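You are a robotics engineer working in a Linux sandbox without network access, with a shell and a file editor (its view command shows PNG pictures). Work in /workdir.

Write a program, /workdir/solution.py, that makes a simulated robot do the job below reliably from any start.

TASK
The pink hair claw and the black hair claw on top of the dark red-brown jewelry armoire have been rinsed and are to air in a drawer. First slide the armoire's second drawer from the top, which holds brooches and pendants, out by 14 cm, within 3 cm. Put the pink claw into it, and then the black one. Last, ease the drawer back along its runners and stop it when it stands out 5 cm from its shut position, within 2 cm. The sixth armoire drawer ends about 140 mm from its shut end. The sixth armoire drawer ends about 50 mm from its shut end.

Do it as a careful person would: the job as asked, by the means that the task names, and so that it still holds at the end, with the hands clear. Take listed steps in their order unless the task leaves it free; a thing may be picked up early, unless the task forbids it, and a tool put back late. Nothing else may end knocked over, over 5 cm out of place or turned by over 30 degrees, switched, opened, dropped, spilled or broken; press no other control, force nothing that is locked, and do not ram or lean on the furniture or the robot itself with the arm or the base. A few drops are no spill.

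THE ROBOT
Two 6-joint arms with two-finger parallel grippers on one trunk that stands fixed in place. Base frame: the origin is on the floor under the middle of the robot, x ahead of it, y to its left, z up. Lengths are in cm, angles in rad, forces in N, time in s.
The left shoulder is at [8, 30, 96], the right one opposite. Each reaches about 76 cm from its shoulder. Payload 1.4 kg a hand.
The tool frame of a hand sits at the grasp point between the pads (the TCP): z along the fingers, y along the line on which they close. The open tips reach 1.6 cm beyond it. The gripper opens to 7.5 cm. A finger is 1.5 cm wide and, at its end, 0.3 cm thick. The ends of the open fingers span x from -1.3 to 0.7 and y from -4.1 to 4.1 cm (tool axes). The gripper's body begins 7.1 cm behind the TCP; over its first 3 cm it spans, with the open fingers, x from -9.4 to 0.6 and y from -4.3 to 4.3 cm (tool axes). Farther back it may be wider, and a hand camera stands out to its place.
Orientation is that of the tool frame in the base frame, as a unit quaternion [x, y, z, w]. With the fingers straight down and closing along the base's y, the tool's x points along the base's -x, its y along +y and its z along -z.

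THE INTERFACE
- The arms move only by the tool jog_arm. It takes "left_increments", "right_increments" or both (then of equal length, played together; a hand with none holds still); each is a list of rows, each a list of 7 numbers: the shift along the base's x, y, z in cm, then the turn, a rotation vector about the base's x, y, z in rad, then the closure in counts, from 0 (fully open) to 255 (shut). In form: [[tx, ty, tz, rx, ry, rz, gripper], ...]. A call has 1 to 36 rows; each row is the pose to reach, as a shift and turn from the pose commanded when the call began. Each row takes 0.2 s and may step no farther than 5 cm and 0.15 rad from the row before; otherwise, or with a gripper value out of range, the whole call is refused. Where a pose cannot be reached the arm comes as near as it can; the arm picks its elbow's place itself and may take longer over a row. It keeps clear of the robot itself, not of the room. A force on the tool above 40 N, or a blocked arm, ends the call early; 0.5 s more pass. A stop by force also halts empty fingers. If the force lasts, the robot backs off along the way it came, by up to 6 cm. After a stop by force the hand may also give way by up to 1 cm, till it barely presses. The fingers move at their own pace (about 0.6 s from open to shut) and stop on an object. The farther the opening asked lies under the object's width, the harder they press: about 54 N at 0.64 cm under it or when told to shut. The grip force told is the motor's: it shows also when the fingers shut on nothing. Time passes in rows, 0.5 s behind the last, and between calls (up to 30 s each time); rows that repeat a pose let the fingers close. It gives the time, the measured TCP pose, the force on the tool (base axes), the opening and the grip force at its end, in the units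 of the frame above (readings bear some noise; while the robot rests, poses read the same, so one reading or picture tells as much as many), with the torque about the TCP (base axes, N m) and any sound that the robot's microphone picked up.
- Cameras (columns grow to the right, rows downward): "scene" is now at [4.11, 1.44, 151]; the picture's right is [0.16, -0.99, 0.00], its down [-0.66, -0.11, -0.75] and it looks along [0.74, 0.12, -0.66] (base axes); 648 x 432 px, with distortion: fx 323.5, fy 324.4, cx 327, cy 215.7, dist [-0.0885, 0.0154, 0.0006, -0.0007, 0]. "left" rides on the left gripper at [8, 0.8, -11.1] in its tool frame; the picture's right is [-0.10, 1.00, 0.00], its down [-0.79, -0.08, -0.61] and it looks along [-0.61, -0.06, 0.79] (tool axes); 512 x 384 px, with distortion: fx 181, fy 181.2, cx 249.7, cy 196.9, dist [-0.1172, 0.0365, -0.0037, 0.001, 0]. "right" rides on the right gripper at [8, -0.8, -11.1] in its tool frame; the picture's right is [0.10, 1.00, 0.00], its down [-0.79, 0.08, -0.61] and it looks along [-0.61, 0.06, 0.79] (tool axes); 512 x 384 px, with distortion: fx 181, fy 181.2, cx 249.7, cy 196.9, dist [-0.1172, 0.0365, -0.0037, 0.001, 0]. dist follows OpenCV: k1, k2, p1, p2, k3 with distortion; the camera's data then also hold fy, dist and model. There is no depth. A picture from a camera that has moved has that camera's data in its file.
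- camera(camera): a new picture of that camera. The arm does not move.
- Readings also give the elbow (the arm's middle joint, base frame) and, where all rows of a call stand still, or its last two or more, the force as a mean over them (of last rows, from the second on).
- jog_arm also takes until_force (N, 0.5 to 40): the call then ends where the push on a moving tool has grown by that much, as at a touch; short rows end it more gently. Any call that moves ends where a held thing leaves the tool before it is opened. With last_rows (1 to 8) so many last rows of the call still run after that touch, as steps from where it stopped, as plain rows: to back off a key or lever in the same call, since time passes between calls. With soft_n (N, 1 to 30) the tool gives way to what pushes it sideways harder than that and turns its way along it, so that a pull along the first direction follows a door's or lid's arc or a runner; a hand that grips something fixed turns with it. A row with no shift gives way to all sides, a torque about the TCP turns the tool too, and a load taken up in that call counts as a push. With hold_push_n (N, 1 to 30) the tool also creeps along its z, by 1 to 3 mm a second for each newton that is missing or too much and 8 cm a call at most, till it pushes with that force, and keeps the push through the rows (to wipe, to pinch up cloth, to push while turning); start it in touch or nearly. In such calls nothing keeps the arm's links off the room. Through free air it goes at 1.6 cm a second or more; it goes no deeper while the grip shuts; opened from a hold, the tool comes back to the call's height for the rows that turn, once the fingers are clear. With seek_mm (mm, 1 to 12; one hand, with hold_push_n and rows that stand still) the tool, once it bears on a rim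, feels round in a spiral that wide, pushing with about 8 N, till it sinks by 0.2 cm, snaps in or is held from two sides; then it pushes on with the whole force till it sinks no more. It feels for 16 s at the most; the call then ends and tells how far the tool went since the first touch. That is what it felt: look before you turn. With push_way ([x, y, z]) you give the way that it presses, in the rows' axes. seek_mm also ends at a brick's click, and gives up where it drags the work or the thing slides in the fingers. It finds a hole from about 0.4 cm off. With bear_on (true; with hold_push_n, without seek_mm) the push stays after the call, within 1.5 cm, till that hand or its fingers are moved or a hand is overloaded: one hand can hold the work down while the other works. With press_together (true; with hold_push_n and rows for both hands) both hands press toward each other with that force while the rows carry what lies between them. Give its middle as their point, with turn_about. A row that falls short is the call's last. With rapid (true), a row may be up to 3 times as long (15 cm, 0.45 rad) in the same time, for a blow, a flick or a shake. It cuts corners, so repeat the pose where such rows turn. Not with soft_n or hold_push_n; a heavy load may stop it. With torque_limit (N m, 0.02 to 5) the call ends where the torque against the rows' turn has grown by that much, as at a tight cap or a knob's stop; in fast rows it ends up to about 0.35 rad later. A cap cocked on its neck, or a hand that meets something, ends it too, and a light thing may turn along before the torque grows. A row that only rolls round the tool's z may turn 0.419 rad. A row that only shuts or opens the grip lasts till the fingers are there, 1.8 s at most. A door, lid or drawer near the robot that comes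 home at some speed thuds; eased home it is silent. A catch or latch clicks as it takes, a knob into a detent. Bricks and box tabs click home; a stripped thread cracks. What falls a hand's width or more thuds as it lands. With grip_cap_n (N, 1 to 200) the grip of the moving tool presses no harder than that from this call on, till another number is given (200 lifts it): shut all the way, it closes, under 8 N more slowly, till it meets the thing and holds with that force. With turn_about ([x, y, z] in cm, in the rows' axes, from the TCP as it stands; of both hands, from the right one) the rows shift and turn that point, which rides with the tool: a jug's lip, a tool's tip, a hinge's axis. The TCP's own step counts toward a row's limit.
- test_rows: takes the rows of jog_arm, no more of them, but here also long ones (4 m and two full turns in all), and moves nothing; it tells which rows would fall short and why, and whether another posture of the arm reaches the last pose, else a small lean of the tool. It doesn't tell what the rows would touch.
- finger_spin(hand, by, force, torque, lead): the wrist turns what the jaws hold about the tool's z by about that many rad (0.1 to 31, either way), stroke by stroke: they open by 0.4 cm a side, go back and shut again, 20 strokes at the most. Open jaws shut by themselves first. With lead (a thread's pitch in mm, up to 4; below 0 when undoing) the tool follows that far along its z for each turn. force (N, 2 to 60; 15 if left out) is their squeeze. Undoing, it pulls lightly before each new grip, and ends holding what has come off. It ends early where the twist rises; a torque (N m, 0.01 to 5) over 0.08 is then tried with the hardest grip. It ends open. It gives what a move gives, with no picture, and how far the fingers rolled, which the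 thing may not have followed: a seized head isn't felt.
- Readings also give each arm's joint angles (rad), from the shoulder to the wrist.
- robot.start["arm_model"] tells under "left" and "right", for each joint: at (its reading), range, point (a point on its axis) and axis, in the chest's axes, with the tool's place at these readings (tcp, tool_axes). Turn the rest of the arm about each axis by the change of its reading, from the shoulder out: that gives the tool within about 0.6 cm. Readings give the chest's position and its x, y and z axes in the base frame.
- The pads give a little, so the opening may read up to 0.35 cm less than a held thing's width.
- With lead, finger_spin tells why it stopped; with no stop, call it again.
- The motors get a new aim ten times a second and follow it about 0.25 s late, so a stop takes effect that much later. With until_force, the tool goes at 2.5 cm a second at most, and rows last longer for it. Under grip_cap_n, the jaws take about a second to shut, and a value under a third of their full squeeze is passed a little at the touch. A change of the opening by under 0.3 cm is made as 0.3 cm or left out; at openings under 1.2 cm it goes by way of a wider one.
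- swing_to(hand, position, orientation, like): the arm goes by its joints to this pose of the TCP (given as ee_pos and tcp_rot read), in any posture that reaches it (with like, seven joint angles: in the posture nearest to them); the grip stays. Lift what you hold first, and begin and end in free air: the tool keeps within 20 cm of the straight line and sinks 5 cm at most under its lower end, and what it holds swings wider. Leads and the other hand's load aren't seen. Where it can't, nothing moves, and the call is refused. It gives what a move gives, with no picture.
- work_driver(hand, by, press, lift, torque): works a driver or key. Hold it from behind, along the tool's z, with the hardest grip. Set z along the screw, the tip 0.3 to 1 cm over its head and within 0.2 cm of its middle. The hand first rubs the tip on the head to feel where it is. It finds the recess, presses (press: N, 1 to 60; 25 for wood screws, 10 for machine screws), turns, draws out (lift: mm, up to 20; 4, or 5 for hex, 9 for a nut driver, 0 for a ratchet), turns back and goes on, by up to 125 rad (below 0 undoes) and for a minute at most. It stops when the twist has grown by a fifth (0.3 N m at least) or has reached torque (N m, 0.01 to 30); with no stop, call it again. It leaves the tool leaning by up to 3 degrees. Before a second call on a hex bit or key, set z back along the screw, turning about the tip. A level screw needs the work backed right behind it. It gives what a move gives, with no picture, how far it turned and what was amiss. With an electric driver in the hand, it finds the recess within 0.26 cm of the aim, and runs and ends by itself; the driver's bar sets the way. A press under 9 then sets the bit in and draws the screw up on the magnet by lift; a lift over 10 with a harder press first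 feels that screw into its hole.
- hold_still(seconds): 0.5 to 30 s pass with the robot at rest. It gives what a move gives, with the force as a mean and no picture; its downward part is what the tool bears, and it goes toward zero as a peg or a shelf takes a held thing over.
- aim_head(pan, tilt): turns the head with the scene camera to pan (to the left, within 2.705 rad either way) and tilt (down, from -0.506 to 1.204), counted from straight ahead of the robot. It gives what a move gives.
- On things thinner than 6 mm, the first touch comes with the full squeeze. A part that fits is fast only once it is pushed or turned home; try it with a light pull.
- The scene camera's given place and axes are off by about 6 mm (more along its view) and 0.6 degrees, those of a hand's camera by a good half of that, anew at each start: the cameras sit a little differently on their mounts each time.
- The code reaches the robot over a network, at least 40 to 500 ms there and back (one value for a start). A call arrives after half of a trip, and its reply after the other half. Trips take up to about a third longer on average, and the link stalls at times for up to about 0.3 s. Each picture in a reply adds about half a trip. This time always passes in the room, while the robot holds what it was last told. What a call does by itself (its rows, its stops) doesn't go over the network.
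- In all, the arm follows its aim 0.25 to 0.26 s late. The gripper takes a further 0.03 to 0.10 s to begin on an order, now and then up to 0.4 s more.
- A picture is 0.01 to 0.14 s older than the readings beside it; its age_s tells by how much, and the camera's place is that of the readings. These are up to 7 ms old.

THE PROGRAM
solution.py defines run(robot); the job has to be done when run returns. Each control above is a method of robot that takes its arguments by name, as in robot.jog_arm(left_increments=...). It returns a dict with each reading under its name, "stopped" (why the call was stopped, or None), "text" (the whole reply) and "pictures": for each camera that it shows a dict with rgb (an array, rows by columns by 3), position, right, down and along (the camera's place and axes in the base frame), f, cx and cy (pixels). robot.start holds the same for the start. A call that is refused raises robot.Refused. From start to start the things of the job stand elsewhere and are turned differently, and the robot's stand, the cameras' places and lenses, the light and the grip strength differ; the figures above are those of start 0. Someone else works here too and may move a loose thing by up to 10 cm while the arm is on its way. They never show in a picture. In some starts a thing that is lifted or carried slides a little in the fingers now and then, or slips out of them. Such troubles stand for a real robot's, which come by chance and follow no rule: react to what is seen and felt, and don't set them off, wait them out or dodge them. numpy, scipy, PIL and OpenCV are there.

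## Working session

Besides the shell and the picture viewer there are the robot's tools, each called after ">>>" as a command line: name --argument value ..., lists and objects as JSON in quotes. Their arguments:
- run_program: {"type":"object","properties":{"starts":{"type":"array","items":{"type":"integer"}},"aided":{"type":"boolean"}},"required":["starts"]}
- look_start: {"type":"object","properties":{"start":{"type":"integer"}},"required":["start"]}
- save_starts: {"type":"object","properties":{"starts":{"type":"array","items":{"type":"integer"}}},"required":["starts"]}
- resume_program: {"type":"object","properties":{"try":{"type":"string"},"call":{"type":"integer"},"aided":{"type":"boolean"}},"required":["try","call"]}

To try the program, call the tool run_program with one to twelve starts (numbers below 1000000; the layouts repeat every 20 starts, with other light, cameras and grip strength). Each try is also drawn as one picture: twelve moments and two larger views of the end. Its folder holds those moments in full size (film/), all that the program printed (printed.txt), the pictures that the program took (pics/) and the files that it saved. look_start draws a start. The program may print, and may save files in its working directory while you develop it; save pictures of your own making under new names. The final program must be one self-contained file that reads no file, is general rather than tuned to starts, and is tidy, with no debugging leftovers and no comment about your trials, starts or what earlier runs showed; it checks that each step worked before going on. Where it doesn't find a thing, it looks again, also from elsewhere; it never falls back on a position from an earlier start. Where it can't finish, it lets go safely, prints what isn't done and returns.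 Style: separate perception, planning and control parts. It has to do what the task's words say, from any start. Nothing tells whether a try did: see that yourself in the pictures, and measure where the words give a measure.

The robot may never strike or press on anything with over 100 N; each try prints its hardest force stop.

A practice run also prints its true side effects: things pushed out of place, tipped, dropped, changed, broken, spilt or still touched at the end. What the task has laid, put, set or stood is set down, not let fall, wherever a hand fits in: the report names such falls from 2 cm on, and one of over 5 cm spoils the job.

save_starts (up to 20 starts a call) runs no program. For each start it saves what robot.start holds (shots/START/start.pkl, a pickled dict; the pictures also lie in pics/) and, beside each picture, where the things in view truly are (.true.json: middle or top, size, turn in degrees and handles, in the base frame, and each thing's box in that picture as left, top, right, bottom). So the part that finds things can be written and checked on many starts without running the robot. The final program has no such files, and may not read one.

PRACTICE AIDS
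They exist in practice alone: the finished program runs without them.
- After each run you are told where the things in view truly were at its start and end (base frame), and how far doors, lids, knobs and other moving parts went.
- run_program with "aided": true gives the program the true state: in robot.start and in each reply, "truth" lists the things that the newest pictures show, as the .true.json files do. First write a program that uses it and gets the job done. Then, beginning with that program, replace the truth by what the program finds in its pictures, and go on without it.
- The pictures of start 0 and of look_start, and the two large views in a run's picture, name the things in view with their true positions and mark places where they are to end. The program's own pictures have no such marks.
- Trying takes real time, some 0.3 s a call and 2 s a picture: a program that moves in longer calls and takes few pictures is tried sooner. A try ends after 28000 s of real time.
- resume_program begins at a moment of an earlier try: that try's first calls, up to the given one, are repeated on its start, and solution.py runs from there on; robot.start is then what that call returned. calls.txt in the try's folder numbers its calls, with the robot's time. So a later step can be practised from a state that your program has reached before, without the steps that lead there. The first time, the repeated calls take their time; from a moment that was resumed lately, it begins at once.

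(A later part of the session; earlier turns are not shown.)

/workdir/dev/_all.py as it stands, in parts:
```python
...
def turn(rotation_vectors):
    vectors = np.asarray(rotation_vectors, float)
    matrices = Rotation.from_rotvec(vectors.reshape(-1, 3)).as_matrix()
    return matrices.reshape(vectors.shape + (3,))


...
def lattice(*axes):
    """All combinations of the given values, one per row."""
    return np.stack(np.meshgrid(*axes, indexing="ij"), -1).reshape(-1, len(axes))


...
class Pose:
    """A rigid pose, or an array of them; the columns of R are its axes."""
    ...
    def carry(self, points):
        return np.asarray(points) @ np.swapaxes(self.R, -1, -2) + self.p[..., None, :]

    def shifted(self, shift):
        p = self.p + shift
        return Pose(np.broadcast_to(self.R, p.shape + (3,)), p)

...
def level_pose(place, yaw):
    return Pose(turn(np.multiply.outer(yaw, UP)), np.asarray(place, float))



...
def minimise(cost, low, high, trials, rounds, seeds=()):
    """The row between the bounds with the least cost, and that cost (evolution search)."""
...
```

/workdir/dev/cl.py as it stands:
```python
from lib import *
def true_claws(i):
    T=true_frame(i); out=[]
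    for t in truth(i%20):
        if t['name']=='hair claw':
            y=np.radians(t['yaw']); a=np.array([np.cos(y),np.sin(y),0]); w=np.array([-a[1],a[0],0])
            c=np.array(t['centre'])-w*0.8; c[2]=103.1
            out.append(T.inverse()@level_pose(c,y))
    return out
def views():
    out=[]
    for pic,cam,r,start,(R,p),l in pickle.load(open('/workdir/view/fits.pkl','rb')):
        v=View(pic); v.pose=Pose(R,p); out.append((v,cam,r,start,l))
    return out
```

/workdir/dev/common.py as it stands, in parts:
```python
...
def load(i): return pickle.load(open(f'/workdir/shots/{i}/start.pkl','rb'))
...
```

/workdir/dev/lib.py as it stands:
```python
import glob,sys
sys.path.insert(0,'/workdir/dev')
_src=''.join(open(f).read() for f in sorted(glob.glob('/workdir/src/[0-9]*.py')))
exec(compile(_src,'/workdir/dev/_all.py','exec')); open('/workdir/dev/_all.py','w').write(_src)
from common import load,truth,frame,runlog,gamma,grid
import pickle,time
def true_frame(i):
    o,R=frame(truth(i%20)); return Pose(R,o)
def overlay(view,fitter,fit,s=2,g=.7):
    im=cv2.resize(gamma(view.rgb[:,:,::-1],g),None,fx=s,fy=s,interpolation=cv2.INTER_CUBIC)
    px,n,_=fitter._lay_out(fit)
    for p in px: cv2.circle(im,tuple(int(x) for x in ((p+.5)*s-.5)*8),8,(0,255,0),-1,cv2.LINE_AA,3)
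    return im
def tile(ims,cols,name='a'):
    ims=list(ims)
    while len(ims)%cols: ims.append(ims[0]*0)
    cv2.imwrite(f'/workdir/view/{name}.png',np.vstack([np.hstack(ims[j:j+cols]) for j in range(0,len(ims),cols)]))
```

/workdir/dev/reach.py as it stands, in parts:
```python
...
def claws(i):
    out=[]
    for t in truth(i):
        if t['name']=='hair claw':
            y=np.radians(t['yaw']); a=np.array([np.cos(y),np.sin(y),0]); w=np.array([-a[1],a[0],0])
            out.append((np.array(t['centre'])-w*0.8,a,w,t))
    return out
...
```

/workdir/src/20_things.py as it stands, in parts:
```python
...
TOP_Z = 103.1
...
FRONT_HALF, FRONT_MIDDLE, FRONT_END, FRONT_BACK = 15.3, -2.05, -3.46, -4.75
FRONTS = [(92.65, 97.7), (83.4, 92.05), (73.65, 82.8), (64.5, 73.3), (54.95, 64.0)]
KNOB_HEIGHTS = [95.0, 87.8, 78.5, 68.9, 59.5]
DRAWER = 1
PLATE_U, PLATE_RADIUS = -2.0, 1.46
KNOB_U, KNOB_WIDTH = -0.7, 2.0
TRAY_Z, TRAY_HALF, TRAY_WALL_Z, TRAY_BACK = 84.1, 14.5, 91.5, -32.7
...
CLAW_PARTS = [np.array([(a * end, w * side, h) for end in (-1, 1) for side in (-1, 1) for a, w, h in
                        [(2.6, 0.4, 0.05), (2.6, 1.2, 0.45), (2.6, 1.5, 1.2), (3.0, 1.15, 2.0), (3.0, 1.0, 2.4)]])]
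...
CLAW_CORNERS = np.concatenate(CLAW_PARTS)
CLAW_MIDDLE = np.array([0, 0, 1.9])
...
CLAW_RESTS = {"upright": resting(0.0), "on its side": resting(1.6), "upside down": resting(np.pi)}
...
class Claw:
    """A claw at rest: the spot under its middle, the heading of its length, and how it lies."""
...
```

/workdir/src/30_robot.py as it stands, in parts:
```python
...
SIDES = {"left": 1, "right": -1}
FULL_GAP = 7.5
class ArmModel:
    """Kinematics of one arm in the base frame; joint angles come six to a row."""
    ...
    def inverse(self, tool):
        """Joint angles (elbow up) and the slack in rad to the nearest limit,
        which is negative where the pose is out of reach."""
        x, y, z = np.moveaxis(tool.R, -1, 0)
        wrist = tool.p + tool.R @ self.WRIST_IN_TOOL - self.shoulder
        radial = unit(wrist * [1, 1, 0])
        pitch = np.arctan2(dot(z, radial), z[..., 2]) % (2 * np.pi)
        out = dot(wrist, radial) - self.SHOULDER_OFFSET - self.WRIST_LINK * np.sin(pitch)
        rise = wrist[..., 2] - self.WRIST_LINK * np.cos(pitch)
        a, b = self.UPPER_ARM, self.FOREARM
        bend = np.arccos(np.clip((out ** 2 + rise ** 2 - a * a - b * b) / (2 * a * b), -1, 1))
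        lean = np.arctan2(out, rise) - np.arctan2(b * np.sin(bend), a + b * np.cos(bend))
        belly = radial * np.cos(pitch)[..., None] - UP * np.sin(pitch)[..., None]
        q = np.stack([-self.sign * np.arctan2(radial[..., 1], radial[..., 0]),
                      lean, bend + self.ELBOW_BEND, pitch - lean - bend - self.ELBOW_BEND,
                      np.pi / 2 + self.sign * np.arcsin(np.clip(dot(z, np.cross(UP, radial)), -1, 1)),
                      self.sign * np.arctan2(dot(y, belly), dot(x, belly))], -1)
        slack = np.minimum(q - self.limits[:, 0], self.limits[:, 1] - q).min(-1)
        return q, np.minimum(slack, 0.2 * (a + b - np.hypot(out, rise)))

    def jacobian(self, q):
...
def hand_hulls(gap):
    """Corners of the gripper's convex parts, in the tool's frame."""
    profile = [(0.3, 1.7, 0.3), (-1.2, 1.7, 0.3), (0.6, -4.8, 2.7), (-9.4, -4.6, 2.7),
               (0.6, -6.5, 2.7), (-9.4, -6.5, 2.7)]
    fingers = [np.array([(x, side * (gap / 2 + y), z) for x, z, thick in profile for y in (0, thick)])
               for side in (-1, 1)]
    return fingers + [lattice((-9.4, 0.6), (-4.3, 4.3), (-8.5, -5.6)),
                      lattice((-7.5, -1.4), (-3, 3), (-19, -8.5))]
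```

View /workdir/view/a.png

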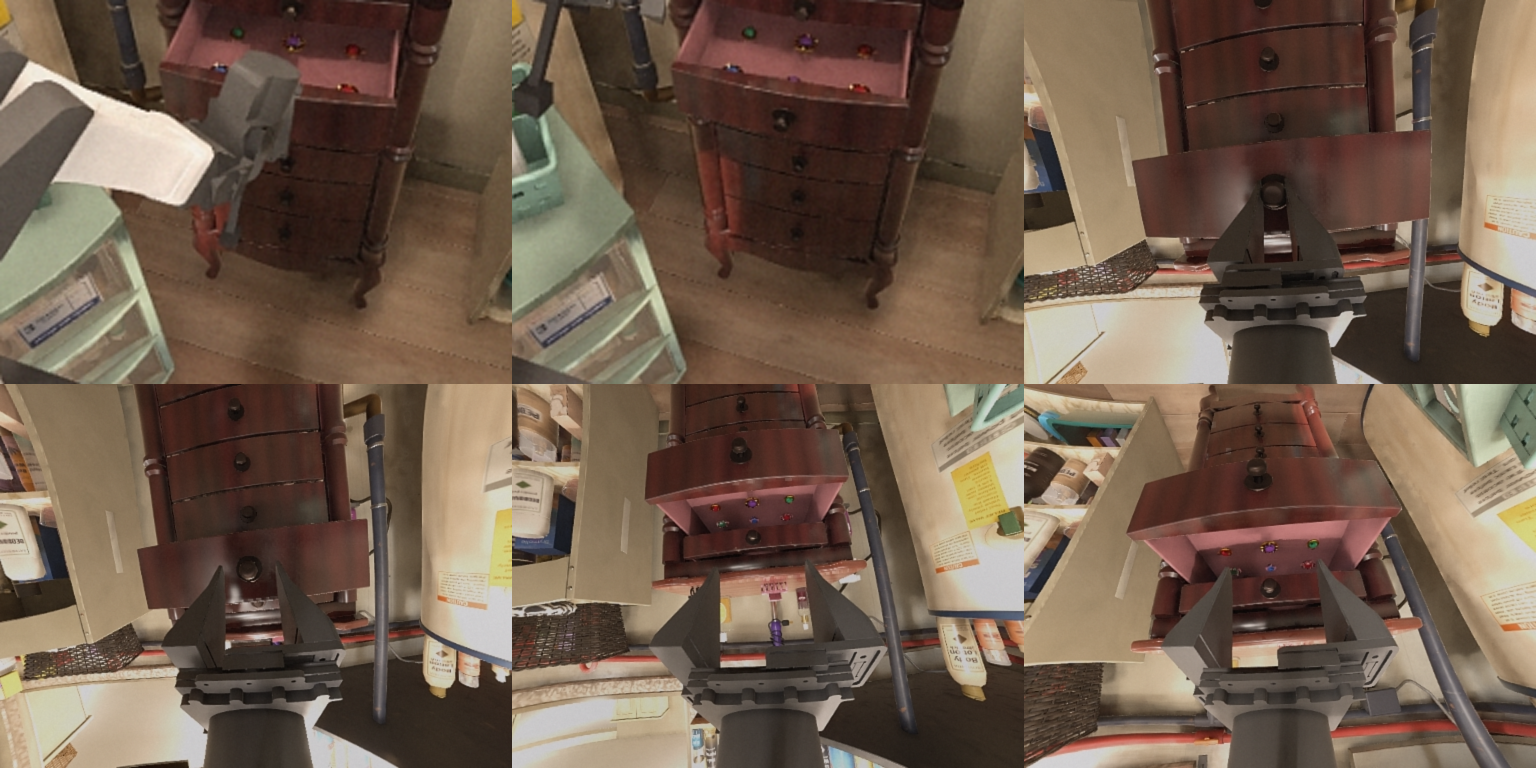

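```bash
cd /workdir && python3 - <<'E'
s=open('src/30_robot.py').read()
s=s.replace("np.minimum(slack, 0.2 * (a + b - np.hypot(out, rise)))","np.minimum(slack, 0.085 * (a + b - np.hypot(out, rise)))")
s=s.replace("lattice((-9.4, 0.6), (-4.3, 4.3), (-8.5, -5.6))","lattice((-9.4, 0.6), (-4.3, 4.3), (-8.5, -6.4))")
s=s.replace('''        slack = np.minimum(q - self.limits[:, 0], self.limits[:, 1] - q).min(-1)
        return q, np.minimum(slack, 0.085 * (a + b - np.hypot(out, rise)))
''','''        return q, np.maximum(np.hypot(out, rise) - a - b, 0)

    def slack(self, q):
        """How far the joints are from their limits and the elbow from being straight."""
        unbent = 2.2 * (1 - np.cos((q[..., 2] - self.ELBOW_BEND) / 2)) * np.sign(q[..., 2] - self.ELBOW_BEND)
        return np.minimum(np.minimum(q - self.limits[:, 0], self.limits[:, 1] - q).min(-1), 2 * unbent)
''')
s=s.replace('''        """Joint angles (elbow up) and the slack in rad to the nearest limit,
        which is negative where the pose is out of reach."""''','''        """Joint angles (elbow up), and by how many cm the arm is too short."""''')
s=s.replace('''        unbent = 2.2 * (1 - np.cos((q[..., 2] - self.ELBOW_BEND) / 2)) * np.sign(q[..., 2] - self.ELBOW_BEND)
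        return np.minimum(np.minimum(q - self.limits[:, 0], self.limits[:, 1] - q).min(-1), 2 * unbent)
''','''        bend = q[..., 2] - self.ELBOW_BEND
        to_limits = np.minimum(q - self.limits[:, 0], self.limits[:, 1] - q).min(-1)
        return np.minimum(to_limits, 0.55 * bend * np.abs(bend))
''')
s+='''

def hand_balls(side, gap):
    """Balls (x, y, z, radius) that fill the gripper and its camera, in the tool's frame."""
    balls = []
    for z, back, thick, count in [(1.55, -1.2, 0.3, 3), (0.5, -1.9, 0.55, 3), (-0.8, -2.9, 0.8, 4),
                                  (-2.2, -3.9, 1.3, 4), (-3.6, -5.2, 1.9, 4), (-5.3, -9.4, 2.6, 5)]:
        radius = thick / 2
        xs = np.linspace(back + radius, 0.45 - radius, count)
        balls.append(lattice(xs, (-gap / 2 - radius, gap / 2 + radius), [z], [radius]))
    balls.append(lattice(np.linspace(-8.5, -0.3, 4), np.linspace(-3.5, 3.5, 4), [-7.5], [1.4]))
    balls.append(lattice([-4.45], [0], (-11, -14, -17), [3.6]))
    balls.append([(-8.3, 0, -9.9, 1.8), (8.8, 0.8 * SIDES[side], -12, 1.9)])
    balls.append(lattice((0, 2.2, 4.4, 6.6), [0.8 * SIDES[side]], [-12.3], [1.3]))
    return np.vstack(balls)


ARM_RADII = np.array([4.5] * 3 + [5.5] + [4.5] * 6 + [5.0, 4.2])


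def arm_ball_centres(skeleton):
    """Centres of the balls (of ARM_RADII) along an arm's skeleton."""
    shoulder, elbow, cuff, _, motor = np.moveaxis(skeleton, -2, 0)
    upper = [shoulder + share * (elbow - shoulder) for share in (0.4, 0.6, 0.8, 1)]
    lower = [elbow + share * (cuff - elbow) for share in np.arange(1, 8) / 7]
    return np.stack(upper + lower + [motor], -2)


@dataclass
class Arm:
    """An arm as it truly stands to the armoire.  Joint angles are those that the motors read."""
    side: str
    model: ArmModel
    base: Pose
    offsets: np.ndarray

    def forward(self, q):
        tool, skeleton = self.model.forward(q + self.offsets)
        return self.base @ tool, self.base.carry(skeleton.reshape(-1, 3)).reshape(skeleton.shape)

    def inverse(self, tool):
        """Joint angles, and their slack, which is negative where the pose is out of reach."""
        q, shortfall = self.model.inverse(self.base.inverse() @ tool)
        slack = np.minimum(self.model.slack(q), self.model.slack(q - self.offsets))
        return q - self.offsets, slack - 0.085 * shortfall
'''
open('src/30_robot.py','w').write(s)
E
cat > src/50_planning.py <<'E'


# ------------------------------------------------------------------ planning

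@dataclass
class World:
    """What is known of the things' places, in the armoire's frame."""
    opening: float = 0.0
    claws: dict = field(default_factory=dict)
    trinkets: np.ndarray = field(default_factory=lambda: np.zeros((0, 2)))

    def without(self, colour):
        return replace(self, claws={name: claw for name, claw in self.claws.items() if name != colour})

    def boxes(self):
        """The obstacles, as rows of centre, half sizes and yaw."""
        rows = [[*np.add(low, high) / 2, *np.subtract(high, low) / 2, 0]
                for low, high in solid_boxes(self.opening) + ROOM_BOXES]
        for claw in self.claws.values():
            frame = level_pose(claw.spot, claw.yaw)
            for part in (CLAW_PARTS[0], np.vstack(CLAW_PARTS[1:])):
                corners = CLAW_RESTS[claw.rest].carry(part)
                low, high = corners.min(0), corners.max(0)
                rows.append([*frame.carry([(low + high) / 2])[0], *(high - low) / 2, claw.yaw])
        return np.array(rows, np.float32)


def clearance(centres, radii, boxes):
    """For each set of balls, its least distance to the boxes (negative inside; 6 at most)."""
    x, y, z = np.ascontiguousarray(np.moveaxis(centres, -1, 0), np.float32)
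    radii = radii.astype(np.float32)
    least = np.full(x.shape, 6, np.float32)
    for cx, cy, cz, hx, hy, hz, yaw in boxes:
        a, b = x - cx, y - cy
        if yaw:
            a, b = a * np.cos(yaw) + b * np.sin(yaw), b * np.cos(yaw) - a * np.sin(yaw)
        a, b, c = np.abs(a) - hx, np.abs(b) - hy, np.abs(z - cz) - hz
        outside = np.sqrt(np.maximum(a, 0) ** 2 + np.maximum(b, 0) ** 2 + np.maximum(c, 0) ** 2)
        np.minimum(least, outside + np.minimum(np.maximum(np.maximum(a, b), c), 0) - radii, out=least)
    return least.min(-1)


def lack(value, wanted, scale):
    """The cost of falling short of a wanted value."""
    return (np.maximum(wanted - value, 0) / scale) ** 2


@dataclass
class Body:
    """An arm with its gripper at one opening, and with what it holds, as balls."""
    arm: Arm
    balls: np.ndarray

    @staticmethod
    def of(arm, gap, held=None):
        balls = hand_balls(arm.side, gap)
        if held:
            balls = np.vstack([balls, np.c_[held.carry(CLAW_SKIN), np.zeros(len(CLAW_SKIN))]])
        return Body(arm, balls)

    def room(self, q, boxes, tool=None):
        """Clearance at these joint angles; a tool pose that is out of reach may be given too."""
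        reached, skeleton = self.arm.forward(q)
        centres = np.concatenate([(tool or reached).carry(self.balls[:, :3]), arm_ball_centres(skeleton)], -2)
        return clearance(centres, np.r_[self.balls[:, 3], ARM_RADII], boxes)

    def check(self, tool, boxes):
        """Clearance and joint slack at these poses of the tool."""
        q, slack = self.arm.inverse(tool)
        return self.room(q, boxes, tool), slack


@dataclass
class Stroke:
    """A straight move of the tool to a pose, from `way` away of it."""
    arm: Arm
    pose: Pose
    way: np.ndarray
    gap: float
    cost: float = 0.0
    room: float = 0.0
    slack: float = 0.0

    @property
    def outset(self):
        return self.pose.shifted(self.way)

    @property
    def feasible(self):
        return self.room > 0.1 and self.slack > 0.02

    def along(self, shares):
        """The tool's poses at these shares of the way out; the shares make the first axis."""
        return self.pose.shifted(np.multiply.outer(shares, self.way))


def strain(room, slack, wanted_room):
    return lack(room, wanted_room, 0.45) + lack(room, 0.2, 0.08) + lack(slack, 0.12, 0.05) + lack(slack, 0.03, 0.008)


def best_stroke(lay_out, low, high, trials=240, rounds=12):
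    """The stroke of least cost among those that lay_out makes of rows between the bounds."""
    row, _ = minimise(lambda rows: lay_out(rows).cost, low, high, trials, rounds)
    many = lay_out(row[None])
    return Stroke(many.arm, many.pose[0], many.way[0], many.gap,
                  float(many.cost[0]), float(many.room[0]), float(many.slack[0]))


def way_back(R, slant, length):
    """A way back from the fingertips that keeps to the plane of the pads."""
    return length * (R[..., 0] * np.sin(slant)[..., None] - R[..., 2] * np.cos(slant)[..., None])


FINGERS_DOWN = np.diag([-1.0, 1.0, -1.0])
FINGERS_TO_FRONT = np.array([[0.0, 0, -1], [0, -1, 0], [-1, 0, 0]])
KNOB_GAP = 4.4


def plan_knob_grip(arm, world, goal):
    """How to take the drawer's knob so that it can be slid to the opening `goal`."""
    body, gripping = Body.of(arm, KNOB_GAP), Body.of(arm, KNOB_WIDTH)
    knob = np.array([KNOB_U + world.opening, 0, KNOB_HEIGHTS[DRAWER]])
    slide = (goal - world.opening) * OUT
    before, after = world.boxes(), replace(world, opening=goal).boxes()
    tips = gripping.balls[gripping.balls[:, 2] > 0, :3]

    def lay_out(rows):
        roll, skew, pitch = rows.T
        R = turn(np.outer(roll, OUT)) @ turn(np.outer(skew, UP)) @ turn(np.outer(pitch, ALONG)) @ FINGERS_TO_FRONT
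        lead = -((tips - [-0.5, 0, 0]) @ np.swapaxes(R, 1, 2))[..., 0].min(-1) + 0.15
        depth = (lead - (KNOB_U - PLATE_U) + 0.25) / -R[:, 0, 2]
        pose = Pose(R, knob + 0.5 * R[..., 0] - depth[:, None] * R[..., 2])
        stroke = Stroke(arm, pose, -7 * R[..., 2], KNOB_GAP)
        ends = stroke.along([0, 1])
        room, slack = np.minimum(body.check(ends, before), body.check(ends.shifted(slide), after)).min(1)
        cost = (strain(room, slack, 1.5) + lack(slack, 0.3, 0.3) + (skew / 0.15) ** 2 + (pitch / 0.6) ** 2
                + lack(1.7 - depth, 1.0, 0.15) + 0.3 * np.sin(roll) ** 2)
        return replace(stroke, cost=cost, room=room, slack=slack)

    return best_stroke(lay_out, (-np.pi, -0.4, -1.0), (np.pi, 0.4, 1.0))


def bite(points):
    """How far points, given in the tool's frame, lie within the outline of the pads."""
    x, z = points[..., 0], points[..., 2]
    return np.minimum(np.minimum(0.35 - x, 1.7 - z), 0.8 * (x + 1.2) + 0.6 * (1.6 - z))


def plan_claw_grip(arm, world, colour, quarter):
    """How to take a claw with the jaws closing along its heading plus so many quarter turns."""
    claw, boxes = world.claws[colour], world.without(colour).boxes()
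    endwise = quarter % 2 == 0
    contacts = claw.pose.carry(claw_contacts(claw.rest, endwise))
    corners, middle = claw.pose.carry(CLAW_CORNERS), claw.pose.carry([CLAW_MIDDLE])[0]
    body = Body.of(arm, FULL_GAP)
    aloft = body.balls[:, 2] < 0
    body = Body(arm, body.balls - np.outer(~aloft, (0, 0, 0, 0.6)))

    def lay_out(rows):
        skew, roll, pitch, ahead, height, slant = rows.T
        level = turn(np.outer(claw.yaw + (quarter - 1) * np.pi / 2 + skew, UP))
        R = level @ turn(np.outer(roll, OUT)) @ turn(np.outer(-pitch, ALONG)) @ FINGERS_DOWN
        pad = contacts.mean(0) + ahead[:, None] * level[..., 0] + np.outer(height, UP)
        pad += R[..., 1] * dot(contacts.mean(0) - pad, R[..., 1])[:, None]
        pose = Pose(R, pad + 0.6 * R[..., 0])
        way = way_back(R, slant, 6.5)
        stroke = Stroke(arm, pose, way, FULL_GAP)
        room, slack = np.min(body.check(stroke.along([0, 0.5, 1]), boxes), 1)
        slack = np.minimum(slack, arm.inverse(pose.shifted(LIFT * UP))[1])
        local = pose.inverse()
        held = bite(local.carry(contacts))
        lever = np.linalg.norm(local.carry(contacts)[..., ::2] - local.carry([middle])[..., ::2], axis=-1)
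        depth = (held - 0.1 * lever).max(-1)
        play = FULL_GAP / 2 - np.abs(local.carry(corners)[..., 1]).max(-1)
        cost = (strain(room, slack, 1.2) + lack(depth, 1.0, 0.3) + lack(depth, 0.3, 0.05) + lack(play, 1.3, 0.45)
                + (skew / 0.2) ** 2 + (roll / 0.15) ** 2 + (ahead / 2.0) ** 2 + (slant / 0.7) ** 2
                + (pitch / 0.9) ** 4 + lack(way[:, 2], 2.5, 2.0))
        return replace(stroke, cost=cost, room=np.minimum(room, 2 * depth - 0.3), slack=slack)

    return best_stroke(lay_out, (-0.6, -0.45, -0.6, -3.0, -1.0, -1.0), (0.6, 0.45, 1.65, 3.0, 2.0, 0.6))


LIFT = 3.0


def plan_set_down(arm, world, held, width, carried):
    """How to set down in the drawer a claw that has the pose `held` in the tool's frame.
    It stands as it stood while the tool has the orientation `carried`, or one turned about z."""
    gap = min(FULL_GAP, width + 1.4)
    body = Body.of(arm, gap, held)
    skin, middle = held.carry(CLAW_SKIN), held.carry([CLAW_MIDDLE])[0]
    tips = body.balls[body.balls[:, 2] > 1, :3]
    boxes = world.boxes()
    heading = np.arctan2(*(arm.base.p[1::-1] * -1)) - np.arctan2(*carried[1::-1, 1]) + np.pi / 2

    def lay_out(rows):
        yaw, lean_u, lean_v, u, v, slant = rows.T
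        R = turn(np.c_[lean_u, lean_v, 0 * u]) @ turn(np.outer(heading + yaw, UP)) @ carried
        lowest = (np.vstack([skin, tips]) @ R[:, 2].T).min(0)
        pose = Pose(R, np.c_[u, v, TRAY_Z + DROP - lowest] - R @ middle * [1, 1, 0])
        way = way_back(R, slant, 1.0)
        way *= 10.0 / np.maximum(way[:, 2:], 0.6)
        stroke = Stroke(arm, pose, way, gap)
        room, slack = np.min(body.check(stroke.along([0, 0.25, 0.5, 0.75, 1]), boxes), 1)
        fall = pose.carry([middle])[:, 0, 2] - TRAY_Z - 1.6
        low_points = pose.carry(np.vstack([skin[::3], tips]))
        low_points = low_points[:, :, None] - np.c_[world.trinkets, np.full(len(world.trinkets), TRAY_Z + 0.4)]
        crowding = np.linalg.norm(low_points, axis=-1).min((1, 2), initial=9)
        cost = (strain(room, slack, 1.7) + (lean_u ** 2 + lean_v ** 2) / 0.3 ** 2 + lack(-fall, -1.0, 0.35)
                + lack(crowding, 2.0, 0.9) + lack(way[:, 2], 10, 1.0) + (slant / 1.5) ** 2)
        return replace(stroke, cost=cost, room=room, slack=slack)

    reach = (world.opening + FRONT_BACK - 1.5, TRAY_HALF - 2.5)
    return best_stroke(lay_out, (-np.pi, -1, -1, -4, -reach[1], -1.0), (np.pi, 1, 1, *reach, 0.6), 300, 16)


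DROP = 0.45
E
cat >> src/20_things.py <<'E'


CLAW_SKIN = np.array([(a, side * w, h) for side in (-1, 1)
                      for w, h, half, count in [(0.7, 0.1, 2.7, 3), (1.55, 1.1, 2.7, 4), (1.1, 2.4, 3.0, 4),
                                                (1.35, 4.3, 1.3, 2)]
                      for a in np.linspace(-half, half, count)])


def claw_contacts(rest, endwise):
    """Places in the claw's own frame that two pads can press between."""
    if endwise:
        return lattice([0], (-0.6, 0, 0.6), [2.1])
    if rest == "on its side":
        return lattice(np.linspace(-1.2, 1.2, 5), (-0.6, 0.6), [2.1])
    return lattice(np.linspace(-2.2, 2.2, 9), [0], [1.45])


def solid_boxes(opening):
    """Boxes (low corner, high corner) round the armoire's parts; the tray's floor is left out."""
    low, high = FRONTS[DRAWER]
    back, face = opening + FRONT_BACK, opening + FRONT_MIDDLE
    boxes = [[(-37.6, -22.5, 101.3), (-1.1, 22.5, TOP_Z)],
             [(-37.0, -20.5, high + 0.5), (FRONT_MIDDLE, 20.5, 102.0)],
             [(-37.0, -20.5, 0.0), (0.0, 20.5, low - 2.5)],
             [(-3.0, -1.3, KNOB_HEIGHTS[0] - 1.3), (0.3, 1.3, KNOB_HEIGHTS[0] + 1.3)],
             [(back, -FRONT_HALF, low), (face - 1.3, FRONT_HALF, high)],
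             [(back, -11.0, low), (face - 0.9, 11.0, high)]]
    for side in (-1, 1):
        v = sorted(side * np.array([TRAY_HALF - 0.1, FRONT_HALF]))
        boxes.append([(-30.0, v[0], low), (back, v[1], TRAY_WALL_Z)])
        v = sorted(side * np.array([FRONT_HALF, 22.0]))
        boxes.append([(-37.0, v[0], 0.0), (-2.9, v[1], 102.0)])
    return boxes


# Space that the arms keep out of: the back of the top, where bottles stand, and the
# room to either side of the armoire.
ROOM_BOXES = [[(-60, -30, 100), (-21.8, 30, 120)],
              [(-60, -90, 0), (5, -31, 130)],
              [(-60, -90, 0), (38, -29, 91)],
              [(-60, 42, 0), (0, 110, 116)]]
E
cat > dev/p1.py <<'E'
from cl import *
np.set_printoptions(suppress=True,linewidth=200,legacy='1.25')
def ang(R):
    z=R[:,2]; return f"pitch {np.degrees(np.arccos(-z[2])):.0f} az {np.degrees(np.arctan2(z[1],z[0])):.0f} ytilt {np.degrees(np.arcsin(R[2,1])):.0f}"
def show(s): return f"{s.arm.side[0]} c{s.cost:.1f} room {s.room:.1f} sl {s.slack:.2f} {ang(s.pose.R)}"
def setup(i):
    s=load(i); T=true_frame(i).shifted(true_frame(i).R[:,0]*.5)
    arms=[Arm(h,ArmModel(h,s),T.inverse(),np.zeros(6)) for h in SIDES]
    W=World(0.,{c:Claw(C.p-[.5,0,0],np.arctan2(C.R[1,0],C.R[0,0])) for c,C in zip(('pink','black'),true_claws(i))})
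    return arms,W
def discs(D):
    return np.vstack([np.array([u+D,v])+.55*r*np.array([[0,0],[1,0],[-1,0],[0,1],[0,-1]]) for u,v,r in[(-10.4,-9.5,1.8),(-10.4,-.3,1.3),(-10.4,8.75,1.8),(-19,-9.5,1.3),(-19,-.3,1.8),(-19,8.75,1.3)]])
if __name__=='__main__':
  for i in eval(sys.argv[1]):
    arms,W=setup(i); t=time.time()
    print(i,'knob',[show(plan_knob_grip(a,W,15.)) for a in arms],round(time.time()-t,1))
    W.opening=15.; W.trinkets=discs(15)
    for col in('pink','black'):
        t=time.time(); G=sorted([(plan_claw_grip(a,W,col,q),q) for a in arms for q in range(4)],key=lambda g:g[0].cost); t1=time.time()-t; best=None
        for g,q in G[:2]:
            if g.cost>G[0][0].cost+25: break
            held=g.pose.inverse()@W.claws[col].pose; t=time.time()
            p=plan_set_down(g.arm,W.without(col),held,3.1 if q%2 else 6.,g.pose.R); C=p.pose@held; m=C.carry([CLAW_MIDDLE])[0]
            print('  ',col,'LW'[q%2],show(g),'->',show(p),m.round(1),'tilt',round(np.degrees(np.arccos(min(1,C.R[2,2])))),round(t1,1),round(time.time()-t,1))
            if best is None or g.cost+p.cost<best[0]: best=(g.cost+p.cost,Claw(np.r_[m[:2],TRAY_Z],np.arctan2(C.R[1,0],C.R[0,0])))
        W.claws[col]=best[1]
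E
export OMP_NUM_THREADS=1 OPENBLAS_NUM_THREADS=1; python3 dev/p1.py "range(0,4)"
```

```text
0 knob ['l c1.3 room 1.2 sl 0.12 pitch 80 az 170 ytilt -45', 'r c4.0 room 1.2 sl 0.18 pitch 79 az -156 ytilt -63'] 1.1
   pink L r c1.7 room 1.2 sl 0.12 pitch 32 az -92 ytilt 0 -> r c2.9 room 1.2 sl 0.22 pitch 44 az -170 ytilt 10 [ 2.4 -0.6 86.9] tilt 15 2.3 1.3
   pink W r c2.2 room 0.9 sl 0.10 pitch 34 az -171 ytilt -2 -> r c22.1 room 1.3 sl 0.10 pitch 24 az -109 ytilt -12 [ 3.2 -6.7 87.8] tilt 56 2.3 1.3
   black L r c2.4 room 1.2 sl 0.12 pitch 49 az -115 ytilt -0 -> r c7.0 room 0.9 sl 0.63 pitch 31 az -141 ytilt 14 [ 5.6  2.9 87.1] tilt 26 2.1 1.4
   black W l c4.9 room 0.9 sl 0.11 pitch 71 az 160 ytilt -0 -> l c7.1 room 1.2 sl 1.07 pitch 45 az -177 ytilt 2 [ 1.5 -7.9 87.4] tilt 26 2.1 1.5
1 knob ['l c0.6 room 1.2 sl 0.28 pitch 81 az -179 ytilt 7', 'r c0.8 room 1.2 sl 0.22 pitch 86 az -175 ytilt 56'] 0.8
   pink L l c4.6 room 1.2 sl 0.12 pitch 68 az 175 ytilt 0 -> l c4.1 room 1.1 sl 0.73 pitch 44 az -170 ytilt 8 [ 2.   0.  86.8] tilt 25 2.5 1.4
   black L l c6.0 room 1.2 sl 0.11 pitch 74 az 180 ytilt -0 -> l c8.3 room 0.6 sl 1.02 pitch 46 az -169 ytilt 2 [ 1.4 -8.4 86.6] tilt 28 2.6 1.5
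   black L r c10.8 room 1.1 sl 0.10 pitch 85 az -173 ytilt 0 -> r c64.7 room -0.3 sl 0.61 pitch 50 az -170 ytilt 18 [ 6.1 12.  87. ] tilt 41 2.6 1.5
2 knob ['l c0.6 room 1.2 sl 0.24 pitch 80 az 177 ytilt -16', 'r c4.6 room 1.2 sl 0.11 pitch 82 az -154 ytilt -73'] 0.9
   pink W l c6.9 room 0.8 sl 0.10 pitch 75 az -128 ytilt -0 -> l c8.7 room 1.2 sl 1.14 pitch 46 az -176 ytilt 3 [ 0.9  7.9 87.5] tilt 29 2.6 1.5
   pink L l c10.7 room 1.1 sl 0.10 pitch 81 az 166 ytilt 1 -> l c5.6 room 1.2 sl 0.96 pitch 45 az -179 ytilt 1 [ 1.4  0.7 86.8] tilt 36 2.6 1.5
   black W r c1.9 room 1.1 sl 0.11 pitch 48 az -75 ytilt -7 -> r c7.3 room 0.6 sl 0.74 pitch 39 az -94 ytilt -9 [ 4.   3.4 86.8] tilt 10 2.4 1.4
   black L r c2.7 room 1.2 sl 0.12 pitch 53 az -153 ytilt 0 -> r c6.0 room 1.0 sl 0.11 pitch 46 az -156 ytilt 18 [ 2.4 -0.9 87.2] tilt 20 2.4 1.4
3 knob ['l c0.6 room 1.2 sl 0.27 pitch 80 az -179 ytilt 3', 'r c1.9 room 1.2 sl 0.16 pitch 79 az -168 ytilt -46'] 0.8
   pink L r c8.9 room 1.1 sl 0.11 pitch 76 az -177 ytilt 3 -> r c5.2 room 1.2 sl 0.39 pitch 44 az 179 ytilt -1 [ 2.   0.6 86.9] tilt 32 2.6 1.4
   pink W r c9.3 room 0.4 sl 0.07 pitch 52 az -116 ytilt -7 -> r c1.5 room 1.2 sl 0.67 pitch 46 az -108 ytilt -12 [ 2.3  4.4 86.7] tilt 8 2.6 1.5
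   black L r c2.2 room 1.2 sl 0.12 pitch 46 az -116 ytilt -0 -> r c4.5 room 0.9 sl 0.67 pitch 45 az -172 ytilt 14 [ 1.7 -3.9 87. ] tilt 14 2.4 1.4
   black W r c6.2 room 0.9 sl 0.11 pitch 68 az 170 ytilt -0 -> r c6.1 room 1.2 sl 0.12 pitch 44 az 178 ytilt -2 [ 1.6 -7.2 87.3] tilt 24 2.4 1.4
```

```bash
cd /workdir && export OMP_NUM_THREADS=1 OPENBLAS_NUM_THREADS=1; (python3 dev/p1.py "range(4,12)" > view/p1a.txt &  python3 dev/p1.py "range(12,20)" > view/p1b.txt; wait); cat view/p1a.txt view/p1b.txt | sed -e 's/ [0-9.]* [0-9.]*$//' -e 's/ytilt /y/g' -e 's/pitch /p/g' -e 's/room /r/g' | awk '/knob/{print $1,$3,$4,$5,$7,$8,"|",$12,$13,$14; next} {print}'
```

```text
4 ['l c0.5 r1.2 0.21 p87 | 'r c0.8 r1.2
   pink W r c23.4 r0.1 sl 0.03 p54 az -142 y-11 -> r c1.7 r1.2 sl 0.91 p48 az -113 y-14 [ 1.4  3.7 86.7] tilt 7
   pink L r c34.1 r0.2 sl 0.04 p58 az -156 y24 -> r c1.7 r1.2 sl 1.03 p47 az -161 y19 [ 1.3 -1.8 86.8] tilt 11
   black L r c2.3 r1.2 sl 0.12 p48 az -168 y0 -> r c7.5 r0.8 sl 0.61 p26 az -153 y9 [ 5.9  0.9 86.9] tilt 25
   black W r c8.5 r0.6 sl 0.10 p52 az -104 y-6 -> r c3.6 r1.1 sl 0.85 p45 az -119 y-15 [  1.6 -10.2  86.9] tilt 12
5 ['l c0.6 r1.2 0.27 p80 | 'r c1.9 r1.2
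   pink W r c6.8 r0.9 sl 0.11 p75 az -179 y0 -> r c6.9 r1.2 sl 0.59 p52 az -105 y-13 [ 2.5  5.2 87.3] tilt 27
   pink L r c6.9 r0.7 sl 0.09 p53 az -113 y-11 -> r c1.3 r1.3 sl 0.22 p45 az 174 y-4 [ 1.1  0.3 86.7] tilt 10
   black L r c2.1 r1.2 sl 0.15 p44 az 176 y0 -> r c6.5 r0.8 sl 0.14 p35 az 155 y-10 [ 4.1  9.2 86.9] tilt 14
   black L r c7.8 r1.1 sl 0.08 p34 az 167 y-7 -> r c14.2 r0.7 sl 0.33 p15 az 179 y1 [ 6.4  7.8 86.7] tilt 48
6 ['l c0.5 r1.2 0.27 p82 | 'r c1.5 r1.2
   pink L r c5.3 r0.9 sl 0.10 p51 az -121 y-5 -> r c1.4 r1.2 sl 0.48 p44 az -178 y2 [ 1.2  0.8 86.8] tilt 10
   pink W r c6.4 r0.8 sl 0.11 p73 az 175 y-0 -> r c8.2 r1.2 sl 0.46 p45 az 172 y-6 [ 1.5  8.9 87.4] tilt 28
   black W r c1.3 r0.9 sl 0.12 p33 az -117 y0 -> r c2.4 r1.3 sl 0.13 p26 az -110 y-9 [ 3.2 -8.5 86.8] tilt 12
   black L r c3.5 r1.1 sl 0.11 p35 az 169 y-6 -> r c17.4 r0.5 sl 0.40 p17 az -146 y9 [ 6.9  2.  87. ] tilt 51
7 ['l c1.2 r1.2 0.20 p81 | 'r c0.5 r1.2
   pink W l c2.0 r0.8 sl 0.12 p47 az 171 y0 -> l c1.9 r1.1 sl 0.96 p41 az -179 y1 [ 2.1 -7.7 86.6] tilt 6
   pink L l c10.6 r1.0 sl 0.11 p55 az -130 y-4 -> l c1.6 r1.3 sl 0.96 p44 az -180 y0 [ 1.3  0.1 86.8] tilt 12
   black W r c3.0 r0.9 sl 0.12 p57 az -146 y5 -> r c3.8 r1.1 sl 0.13 p48 az -115 y-13 [ 1.7  4.4 86.9] tilt 20
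   black L l c3.2 r1.2 sl 0.12 p58 az 122 y-0 -> l c3.2 r1.1 sl 0.91 p44 az 169 y-10 [ 2.1  0.5 86.9] tilt 18
8 ['l c0.7 r1.2 0.18 p80 | 'r c2.9 r1.2
   pink W r c4.0 r0.8 sl 0.11 p64 az -165 y0 -> r c3.2 r1.3 sl 0.71 p49 az -100 y-9 [ 3.1  5.3 87.1] tilt 18
   pink W l c4.5 r0.8 sl 0.12 p70 az -173 y0 -> l c6.7 r1.2 sl 0.68 p44 az 180 y-0 [ 1.6  7.4 87.3] tilt 26
   black W r c1.0 r0.9 sl 0.12 p25 az -127 y0 -> r c2.1 r1.3 sl 0.24 p21 az -114 y-8 [ 3.3 -8.2 86.7] tilt 10
   black L r c5.8 r1.0 sl 0.10 p35 az 168 y-9 -> r c20.6 r0.1 sl 0.30 p17 az -178 y-17 [ 2.4 11.7 86.7] tilt 35
9 ['l c0.5 r1.2 0.27 p82 | 'r c1.5 r1.2
   pink W r c23.5 r0.1 sl 0.03 p85 az -169 y-9 -> r c9.2 r1.2 sl 0.76 p56 az -103 y-11 [ 2.5  4.  87.5] tilt 29
   black L r c2.5 r1.2 sl 0.12 p51 az -133 y-0 -> r c6.1 r0.8 sl 0.50 p47 az -175 y14 [ 1.5 -4.3 87. ] tilt 15
   black W r c15.6 r0.8 sl 0.11 p77 az 171 y0 -> r c9.9 r1.0 sl 0.32 p44 az -127 y-18 [  1.4 -10.5  87.1] tilt 40
10 ['l c1.7 r1.2 0.18 p79 | 'r c1.1 r1.2
   pink W l c1.7 r0.8 sl 0.12 p41 az -179 y-0 -> l c2.2 r1.1 sl 0.99 p40 az 171 y-8 [ 2.3 -5.9 86.5] tilt 8
   pink L l c8.4 r0.9 sl 0.09 p36 az -126 y13 -> l c18.1 r0.6 sl 0.62 p23 az -172 y4 [ 5.6 -2.9 87. ] tilt 57
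   black W l c2.5 r0.8 sl 0.12 p53 az 159 y0 -> l c2.4 r1.2 sl 1.02 p43 az -170 y9 [ 1.8  5.8 86.9] tilt 14
   black L r c11.3 r1.1 sl 0.10 p84 az -122 y-0 -> r c61.9 r-0.3 sl 0.37 p44 az -141 y19 [ 5.2 12.  87.4] tilt 47
11 ['l c0.6 r1.2 0.27 p80 | 'r c1.9 r1.2
   pink W r c2.2 r0.8 sl 0.12 p49 az -134 y-0 -> r c2.4 r1.1 sl 0.74 p41 az -171 y8 [ 2.1  6.  86.8] tilt 11
   pink W l c10.3 r0.7 sl 0.10 p79 az -150 y0 -> l c9.4 r1.2 sl 0.43 p49 az -161 y16 [  0.5 -10.2  87.4] tilt 35
   black W r c0.7 r1.0 sl 0.12 p29 az -106 y-5 -> r c3.2 r1.1 sl 0.49 p29 az -138 y-20 [ 1.6 -7.1 86.8] tilt 17
   black L r c2.6 r1.1 sl 0.11 p35 az -177 y-5 -> r c50.1 r-0.2 sl 0.10 p4 az -21 y3 [ 8.7 11.9 86.8] tilt 37
12 ['l c0.6 r1.2 0.27 p80 | 'r c2.4 r1.2
   pink L r c1.9 r1.2 sl 0.12 p39 az -125 y0 -> r c2.5 r1.1 sl 0.59 p44 az -169 y10 [ 2.  -0.6 86.8] tilt 11
   pink W r c6.3 r0.8 sl 0.11 p63 az 164 y0 -> r c4.4 r0.9 sl 1.01 p58 az -115 y-14 [  1.4 -10.4  86.6] tilt 15
   black W r c2.3 r0.9 sl 0.12 p51 az -141 y-3 -> r c2.8 r1.2 sl 0.31 p42 az 171 y-8 [ 1.4  8.7 86.8] tilt 11
   black W l c6.3 r0.9 sl 0.11 p73 az -148 y-4 -> l c7.2 r1.2 sl 0.34 p47 az 173 y-5 [ 0.  -7.4 87.4] tilt 27
13 ['l c0.6 r1.2 0.27 p80 | 'r c1.9 r1.2
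   pink L r c1.6 r1.2 sl 0.12 p28 az -150 y-0 -> r c2.9 r1.1 sl 0.64 p43 az -169 y8 [ 2.  -0.3 86.8] tilt 17
   pink W r c5.8 r0.8 sl 0.11 p53 az -80 y-0 -> r c2.8 r1.2 sl 0.53 p41 az 178 y-1 [ 2.4  7.6 86.9] tilt 12
   black W r c2.2 r0.8 sl 0.12 p49 az -111 y-0 -> r c3.6 r1.1 sl 0.68 p43 az -123 y-17 [ 1.5  7.  86.9] tilt 20
   black L r c7.1 r1.1 sl 0.11 p71 az 172 y2 -> r c12.6 r0.6 sl 0.84 p38 az -139 y19 [ 4.9  3.1 86.9] tilt 40
14 ['l c0.8 r1.2 0.18 p80 | 'r c2.9 r1.2
   pink W r c5.0 r0.8 sl 0.11 p71 az -146 y-0 -> r c7.1 r1.2 sl 0.37 p44 az -176 y3 [ 1.6  7.  87.4] tilt 27
   pink W l c5.6 r0.9 sl 0.11 p75 az -155 y-0 -> l c8.9 r1.2 sl 0.70 p45 az 178 y-2 [ 1.5  7.7 87.5] tilt 30
   black L r c5.6 r0.9 sl 0.10 p51 az -157 y7 -> r c1.4 r1.3 sl 0.12 p44 az 179 y-0 [ 1.2 -0.9 86.8] tilt 10
   black W r c10.9 r0.2 sl 0.13 p49 az -109 y-10 -> r c4.3 r1.0 sl 0.59 p45 az -126 y-19 [  0.8 -10.3  86.8] tilt 11
15 ['l c0.5 r1.2 0.21 p87 | 'r c0.8 r1.2
   pink W r c3.1 r0.8 sl 0.12 p58 az -176 y-0 -> r c4.0 r1.0 sl 0.53 p45 az 175 y-5 [ 1.8  0.8 87. ] tilt 15
   pink L r c7.7 r0.8 sl 0.09 p53 az -109 y-9 -> r c1.3 r1.3 sl 0.50 p44 az 176 y-3 [ 1.2  0.4 86.8] tilt 10
   black W r c2.1 r0.8 sl 0.12 p48 az -143 y-0 -> r c2.8 r1.1 sl 0.74 p38 az -180 y0 [ 2.4  7.2 86.8] tilt 10
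   black L r c17.3 r0.6 sl 0.08 p55 az 171 y12 -> r c4.6 r0.8 sl 0.74 p46 az 177 y5 [ 1.1  7.6 86.9] tilt 11
16 ['l c0.8 r1.2 0.23 p81 | 'r c0.5 r1.2
   pink W l c2.4 r0.8 sl 0.12 p52 az 156 y-0 -> l c2.2 r1.2 sl 0.85 p43 az -170 y9 [ 1.9  5.8 86.9] tilt 13
   pink L l c9.0 r1.0 sl 0.11 p55 az -141 y-4 -> l c1.6 r1.3 sl 1.05 p44 az -179 y1 [ 1.3  0.4 86.8] tilt 12
   black L l c2.1 r1.2 sl 0.12 p43 az 145 y-0 -> l c6.1 r0.8 sl 0.85 p33 az 148 y-12 [ 4.8 -2.7 87. ] tilt 17
   black W l c5.4 r0.8 sl 0.11 p65 az -139 y-0 -> l c5.1 r1.2 sl 0.93 p44 az -176 y3 [ 1.6 -7.8 87.2] tilt 22
17 ['l c0.5 r1.2 0.27 p82 | 'r c1.5 r1.2
   pink L r c5.4 r1.1 sl 0.11 p70 az -124 y1 -> r c4.2 r1.1 sl 0.39 p43 az -173 y5 [ 1.6  0.5 86.7] tilt 27
   pink W l c26.6 r0.4 sl 0.04 p92 az 175 y0 -> l c13.1 r1.2 sl 0.11 p54 az 174 y-5 [-0.6  7.1 87.6] tilt 39
   black L r c2.2 r1.2 sl 0.12 p46 az -159 y0 -> r c7.3 r0.8 sl 0.20 p23 az 178 y2 [ 5.3  7.5 86.6] tilt 23
   black W r c7.5 r0.7 sl 0.12 p60 az -92 y-2 -> r c4.1 r1.2 sl 0.17 p46 az -99 y-7 [  3.3 -10.   87. ] tilt 15
18 ['l c1.7 r1.2 0.18 p79 | 'r c1.1 r1.2
   pink L l c2.2 r1.2 sl 0.12 p46 az -175 y-0 -> l c2.3 r1.1 sl 0.88 p44 az 168 y-10 [ 2.   0.6 86.8] tilt 10
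   pink W l c17.3 r0.4 sl 0.10 p64 az 132 y4 -> l c3.4 r1.3 sl 0.96 p44 az -179 y1 [ 0.3  7.2 87.1] tilt 20
   black W l c3.0 r0.8 sl 0.12 p59 az 179 y0 -> l c7.9 r0.8 sl 0.50 p47 az -138 y-21 [ 0.6  7.4 87.1] tilt 25
   black L l c26.7 r0.4 sl 0.07 p59 az 138 y23 -> l c8.4 r1.2 sl 0.51 p27 az -149 y13 [ 6.3 -1.9 87.4] tilt 31
19 ['l c0.6 r1.2 0.24 p80 | 'r c4.6 r1.2
   pink W r c2.4 r1.0 sl 0.11 p52 az -108 y-5 -> r c1.2 r1.3 sl 1.07 p44 az -99 y-8 [ 3.3  5.2 86.8] tilt 9
   pink L l c2.7 r1.2 sl 0.12 p53 az 175 y-0 -> l c2.8 r1.2 sl 1.01 p45 az -168 y11 [ 1.8 -0.7 86.9] tilt 14
   black W r c0.8 r1.0 sl 0.12 p32 az -155 y5 -> r c17.1 r0.2 sl 0.11 p19 az -154 y7 [ 7.   8.6 87. ] tilt 14
   black L r c2.3 r1.1 sl 0.13 p45 az -74 y-1 -> r c9.6 r0.7 sl 0.28 p26 az -143 y13 [ 6.7  6.1 87.1] tilt 26
```

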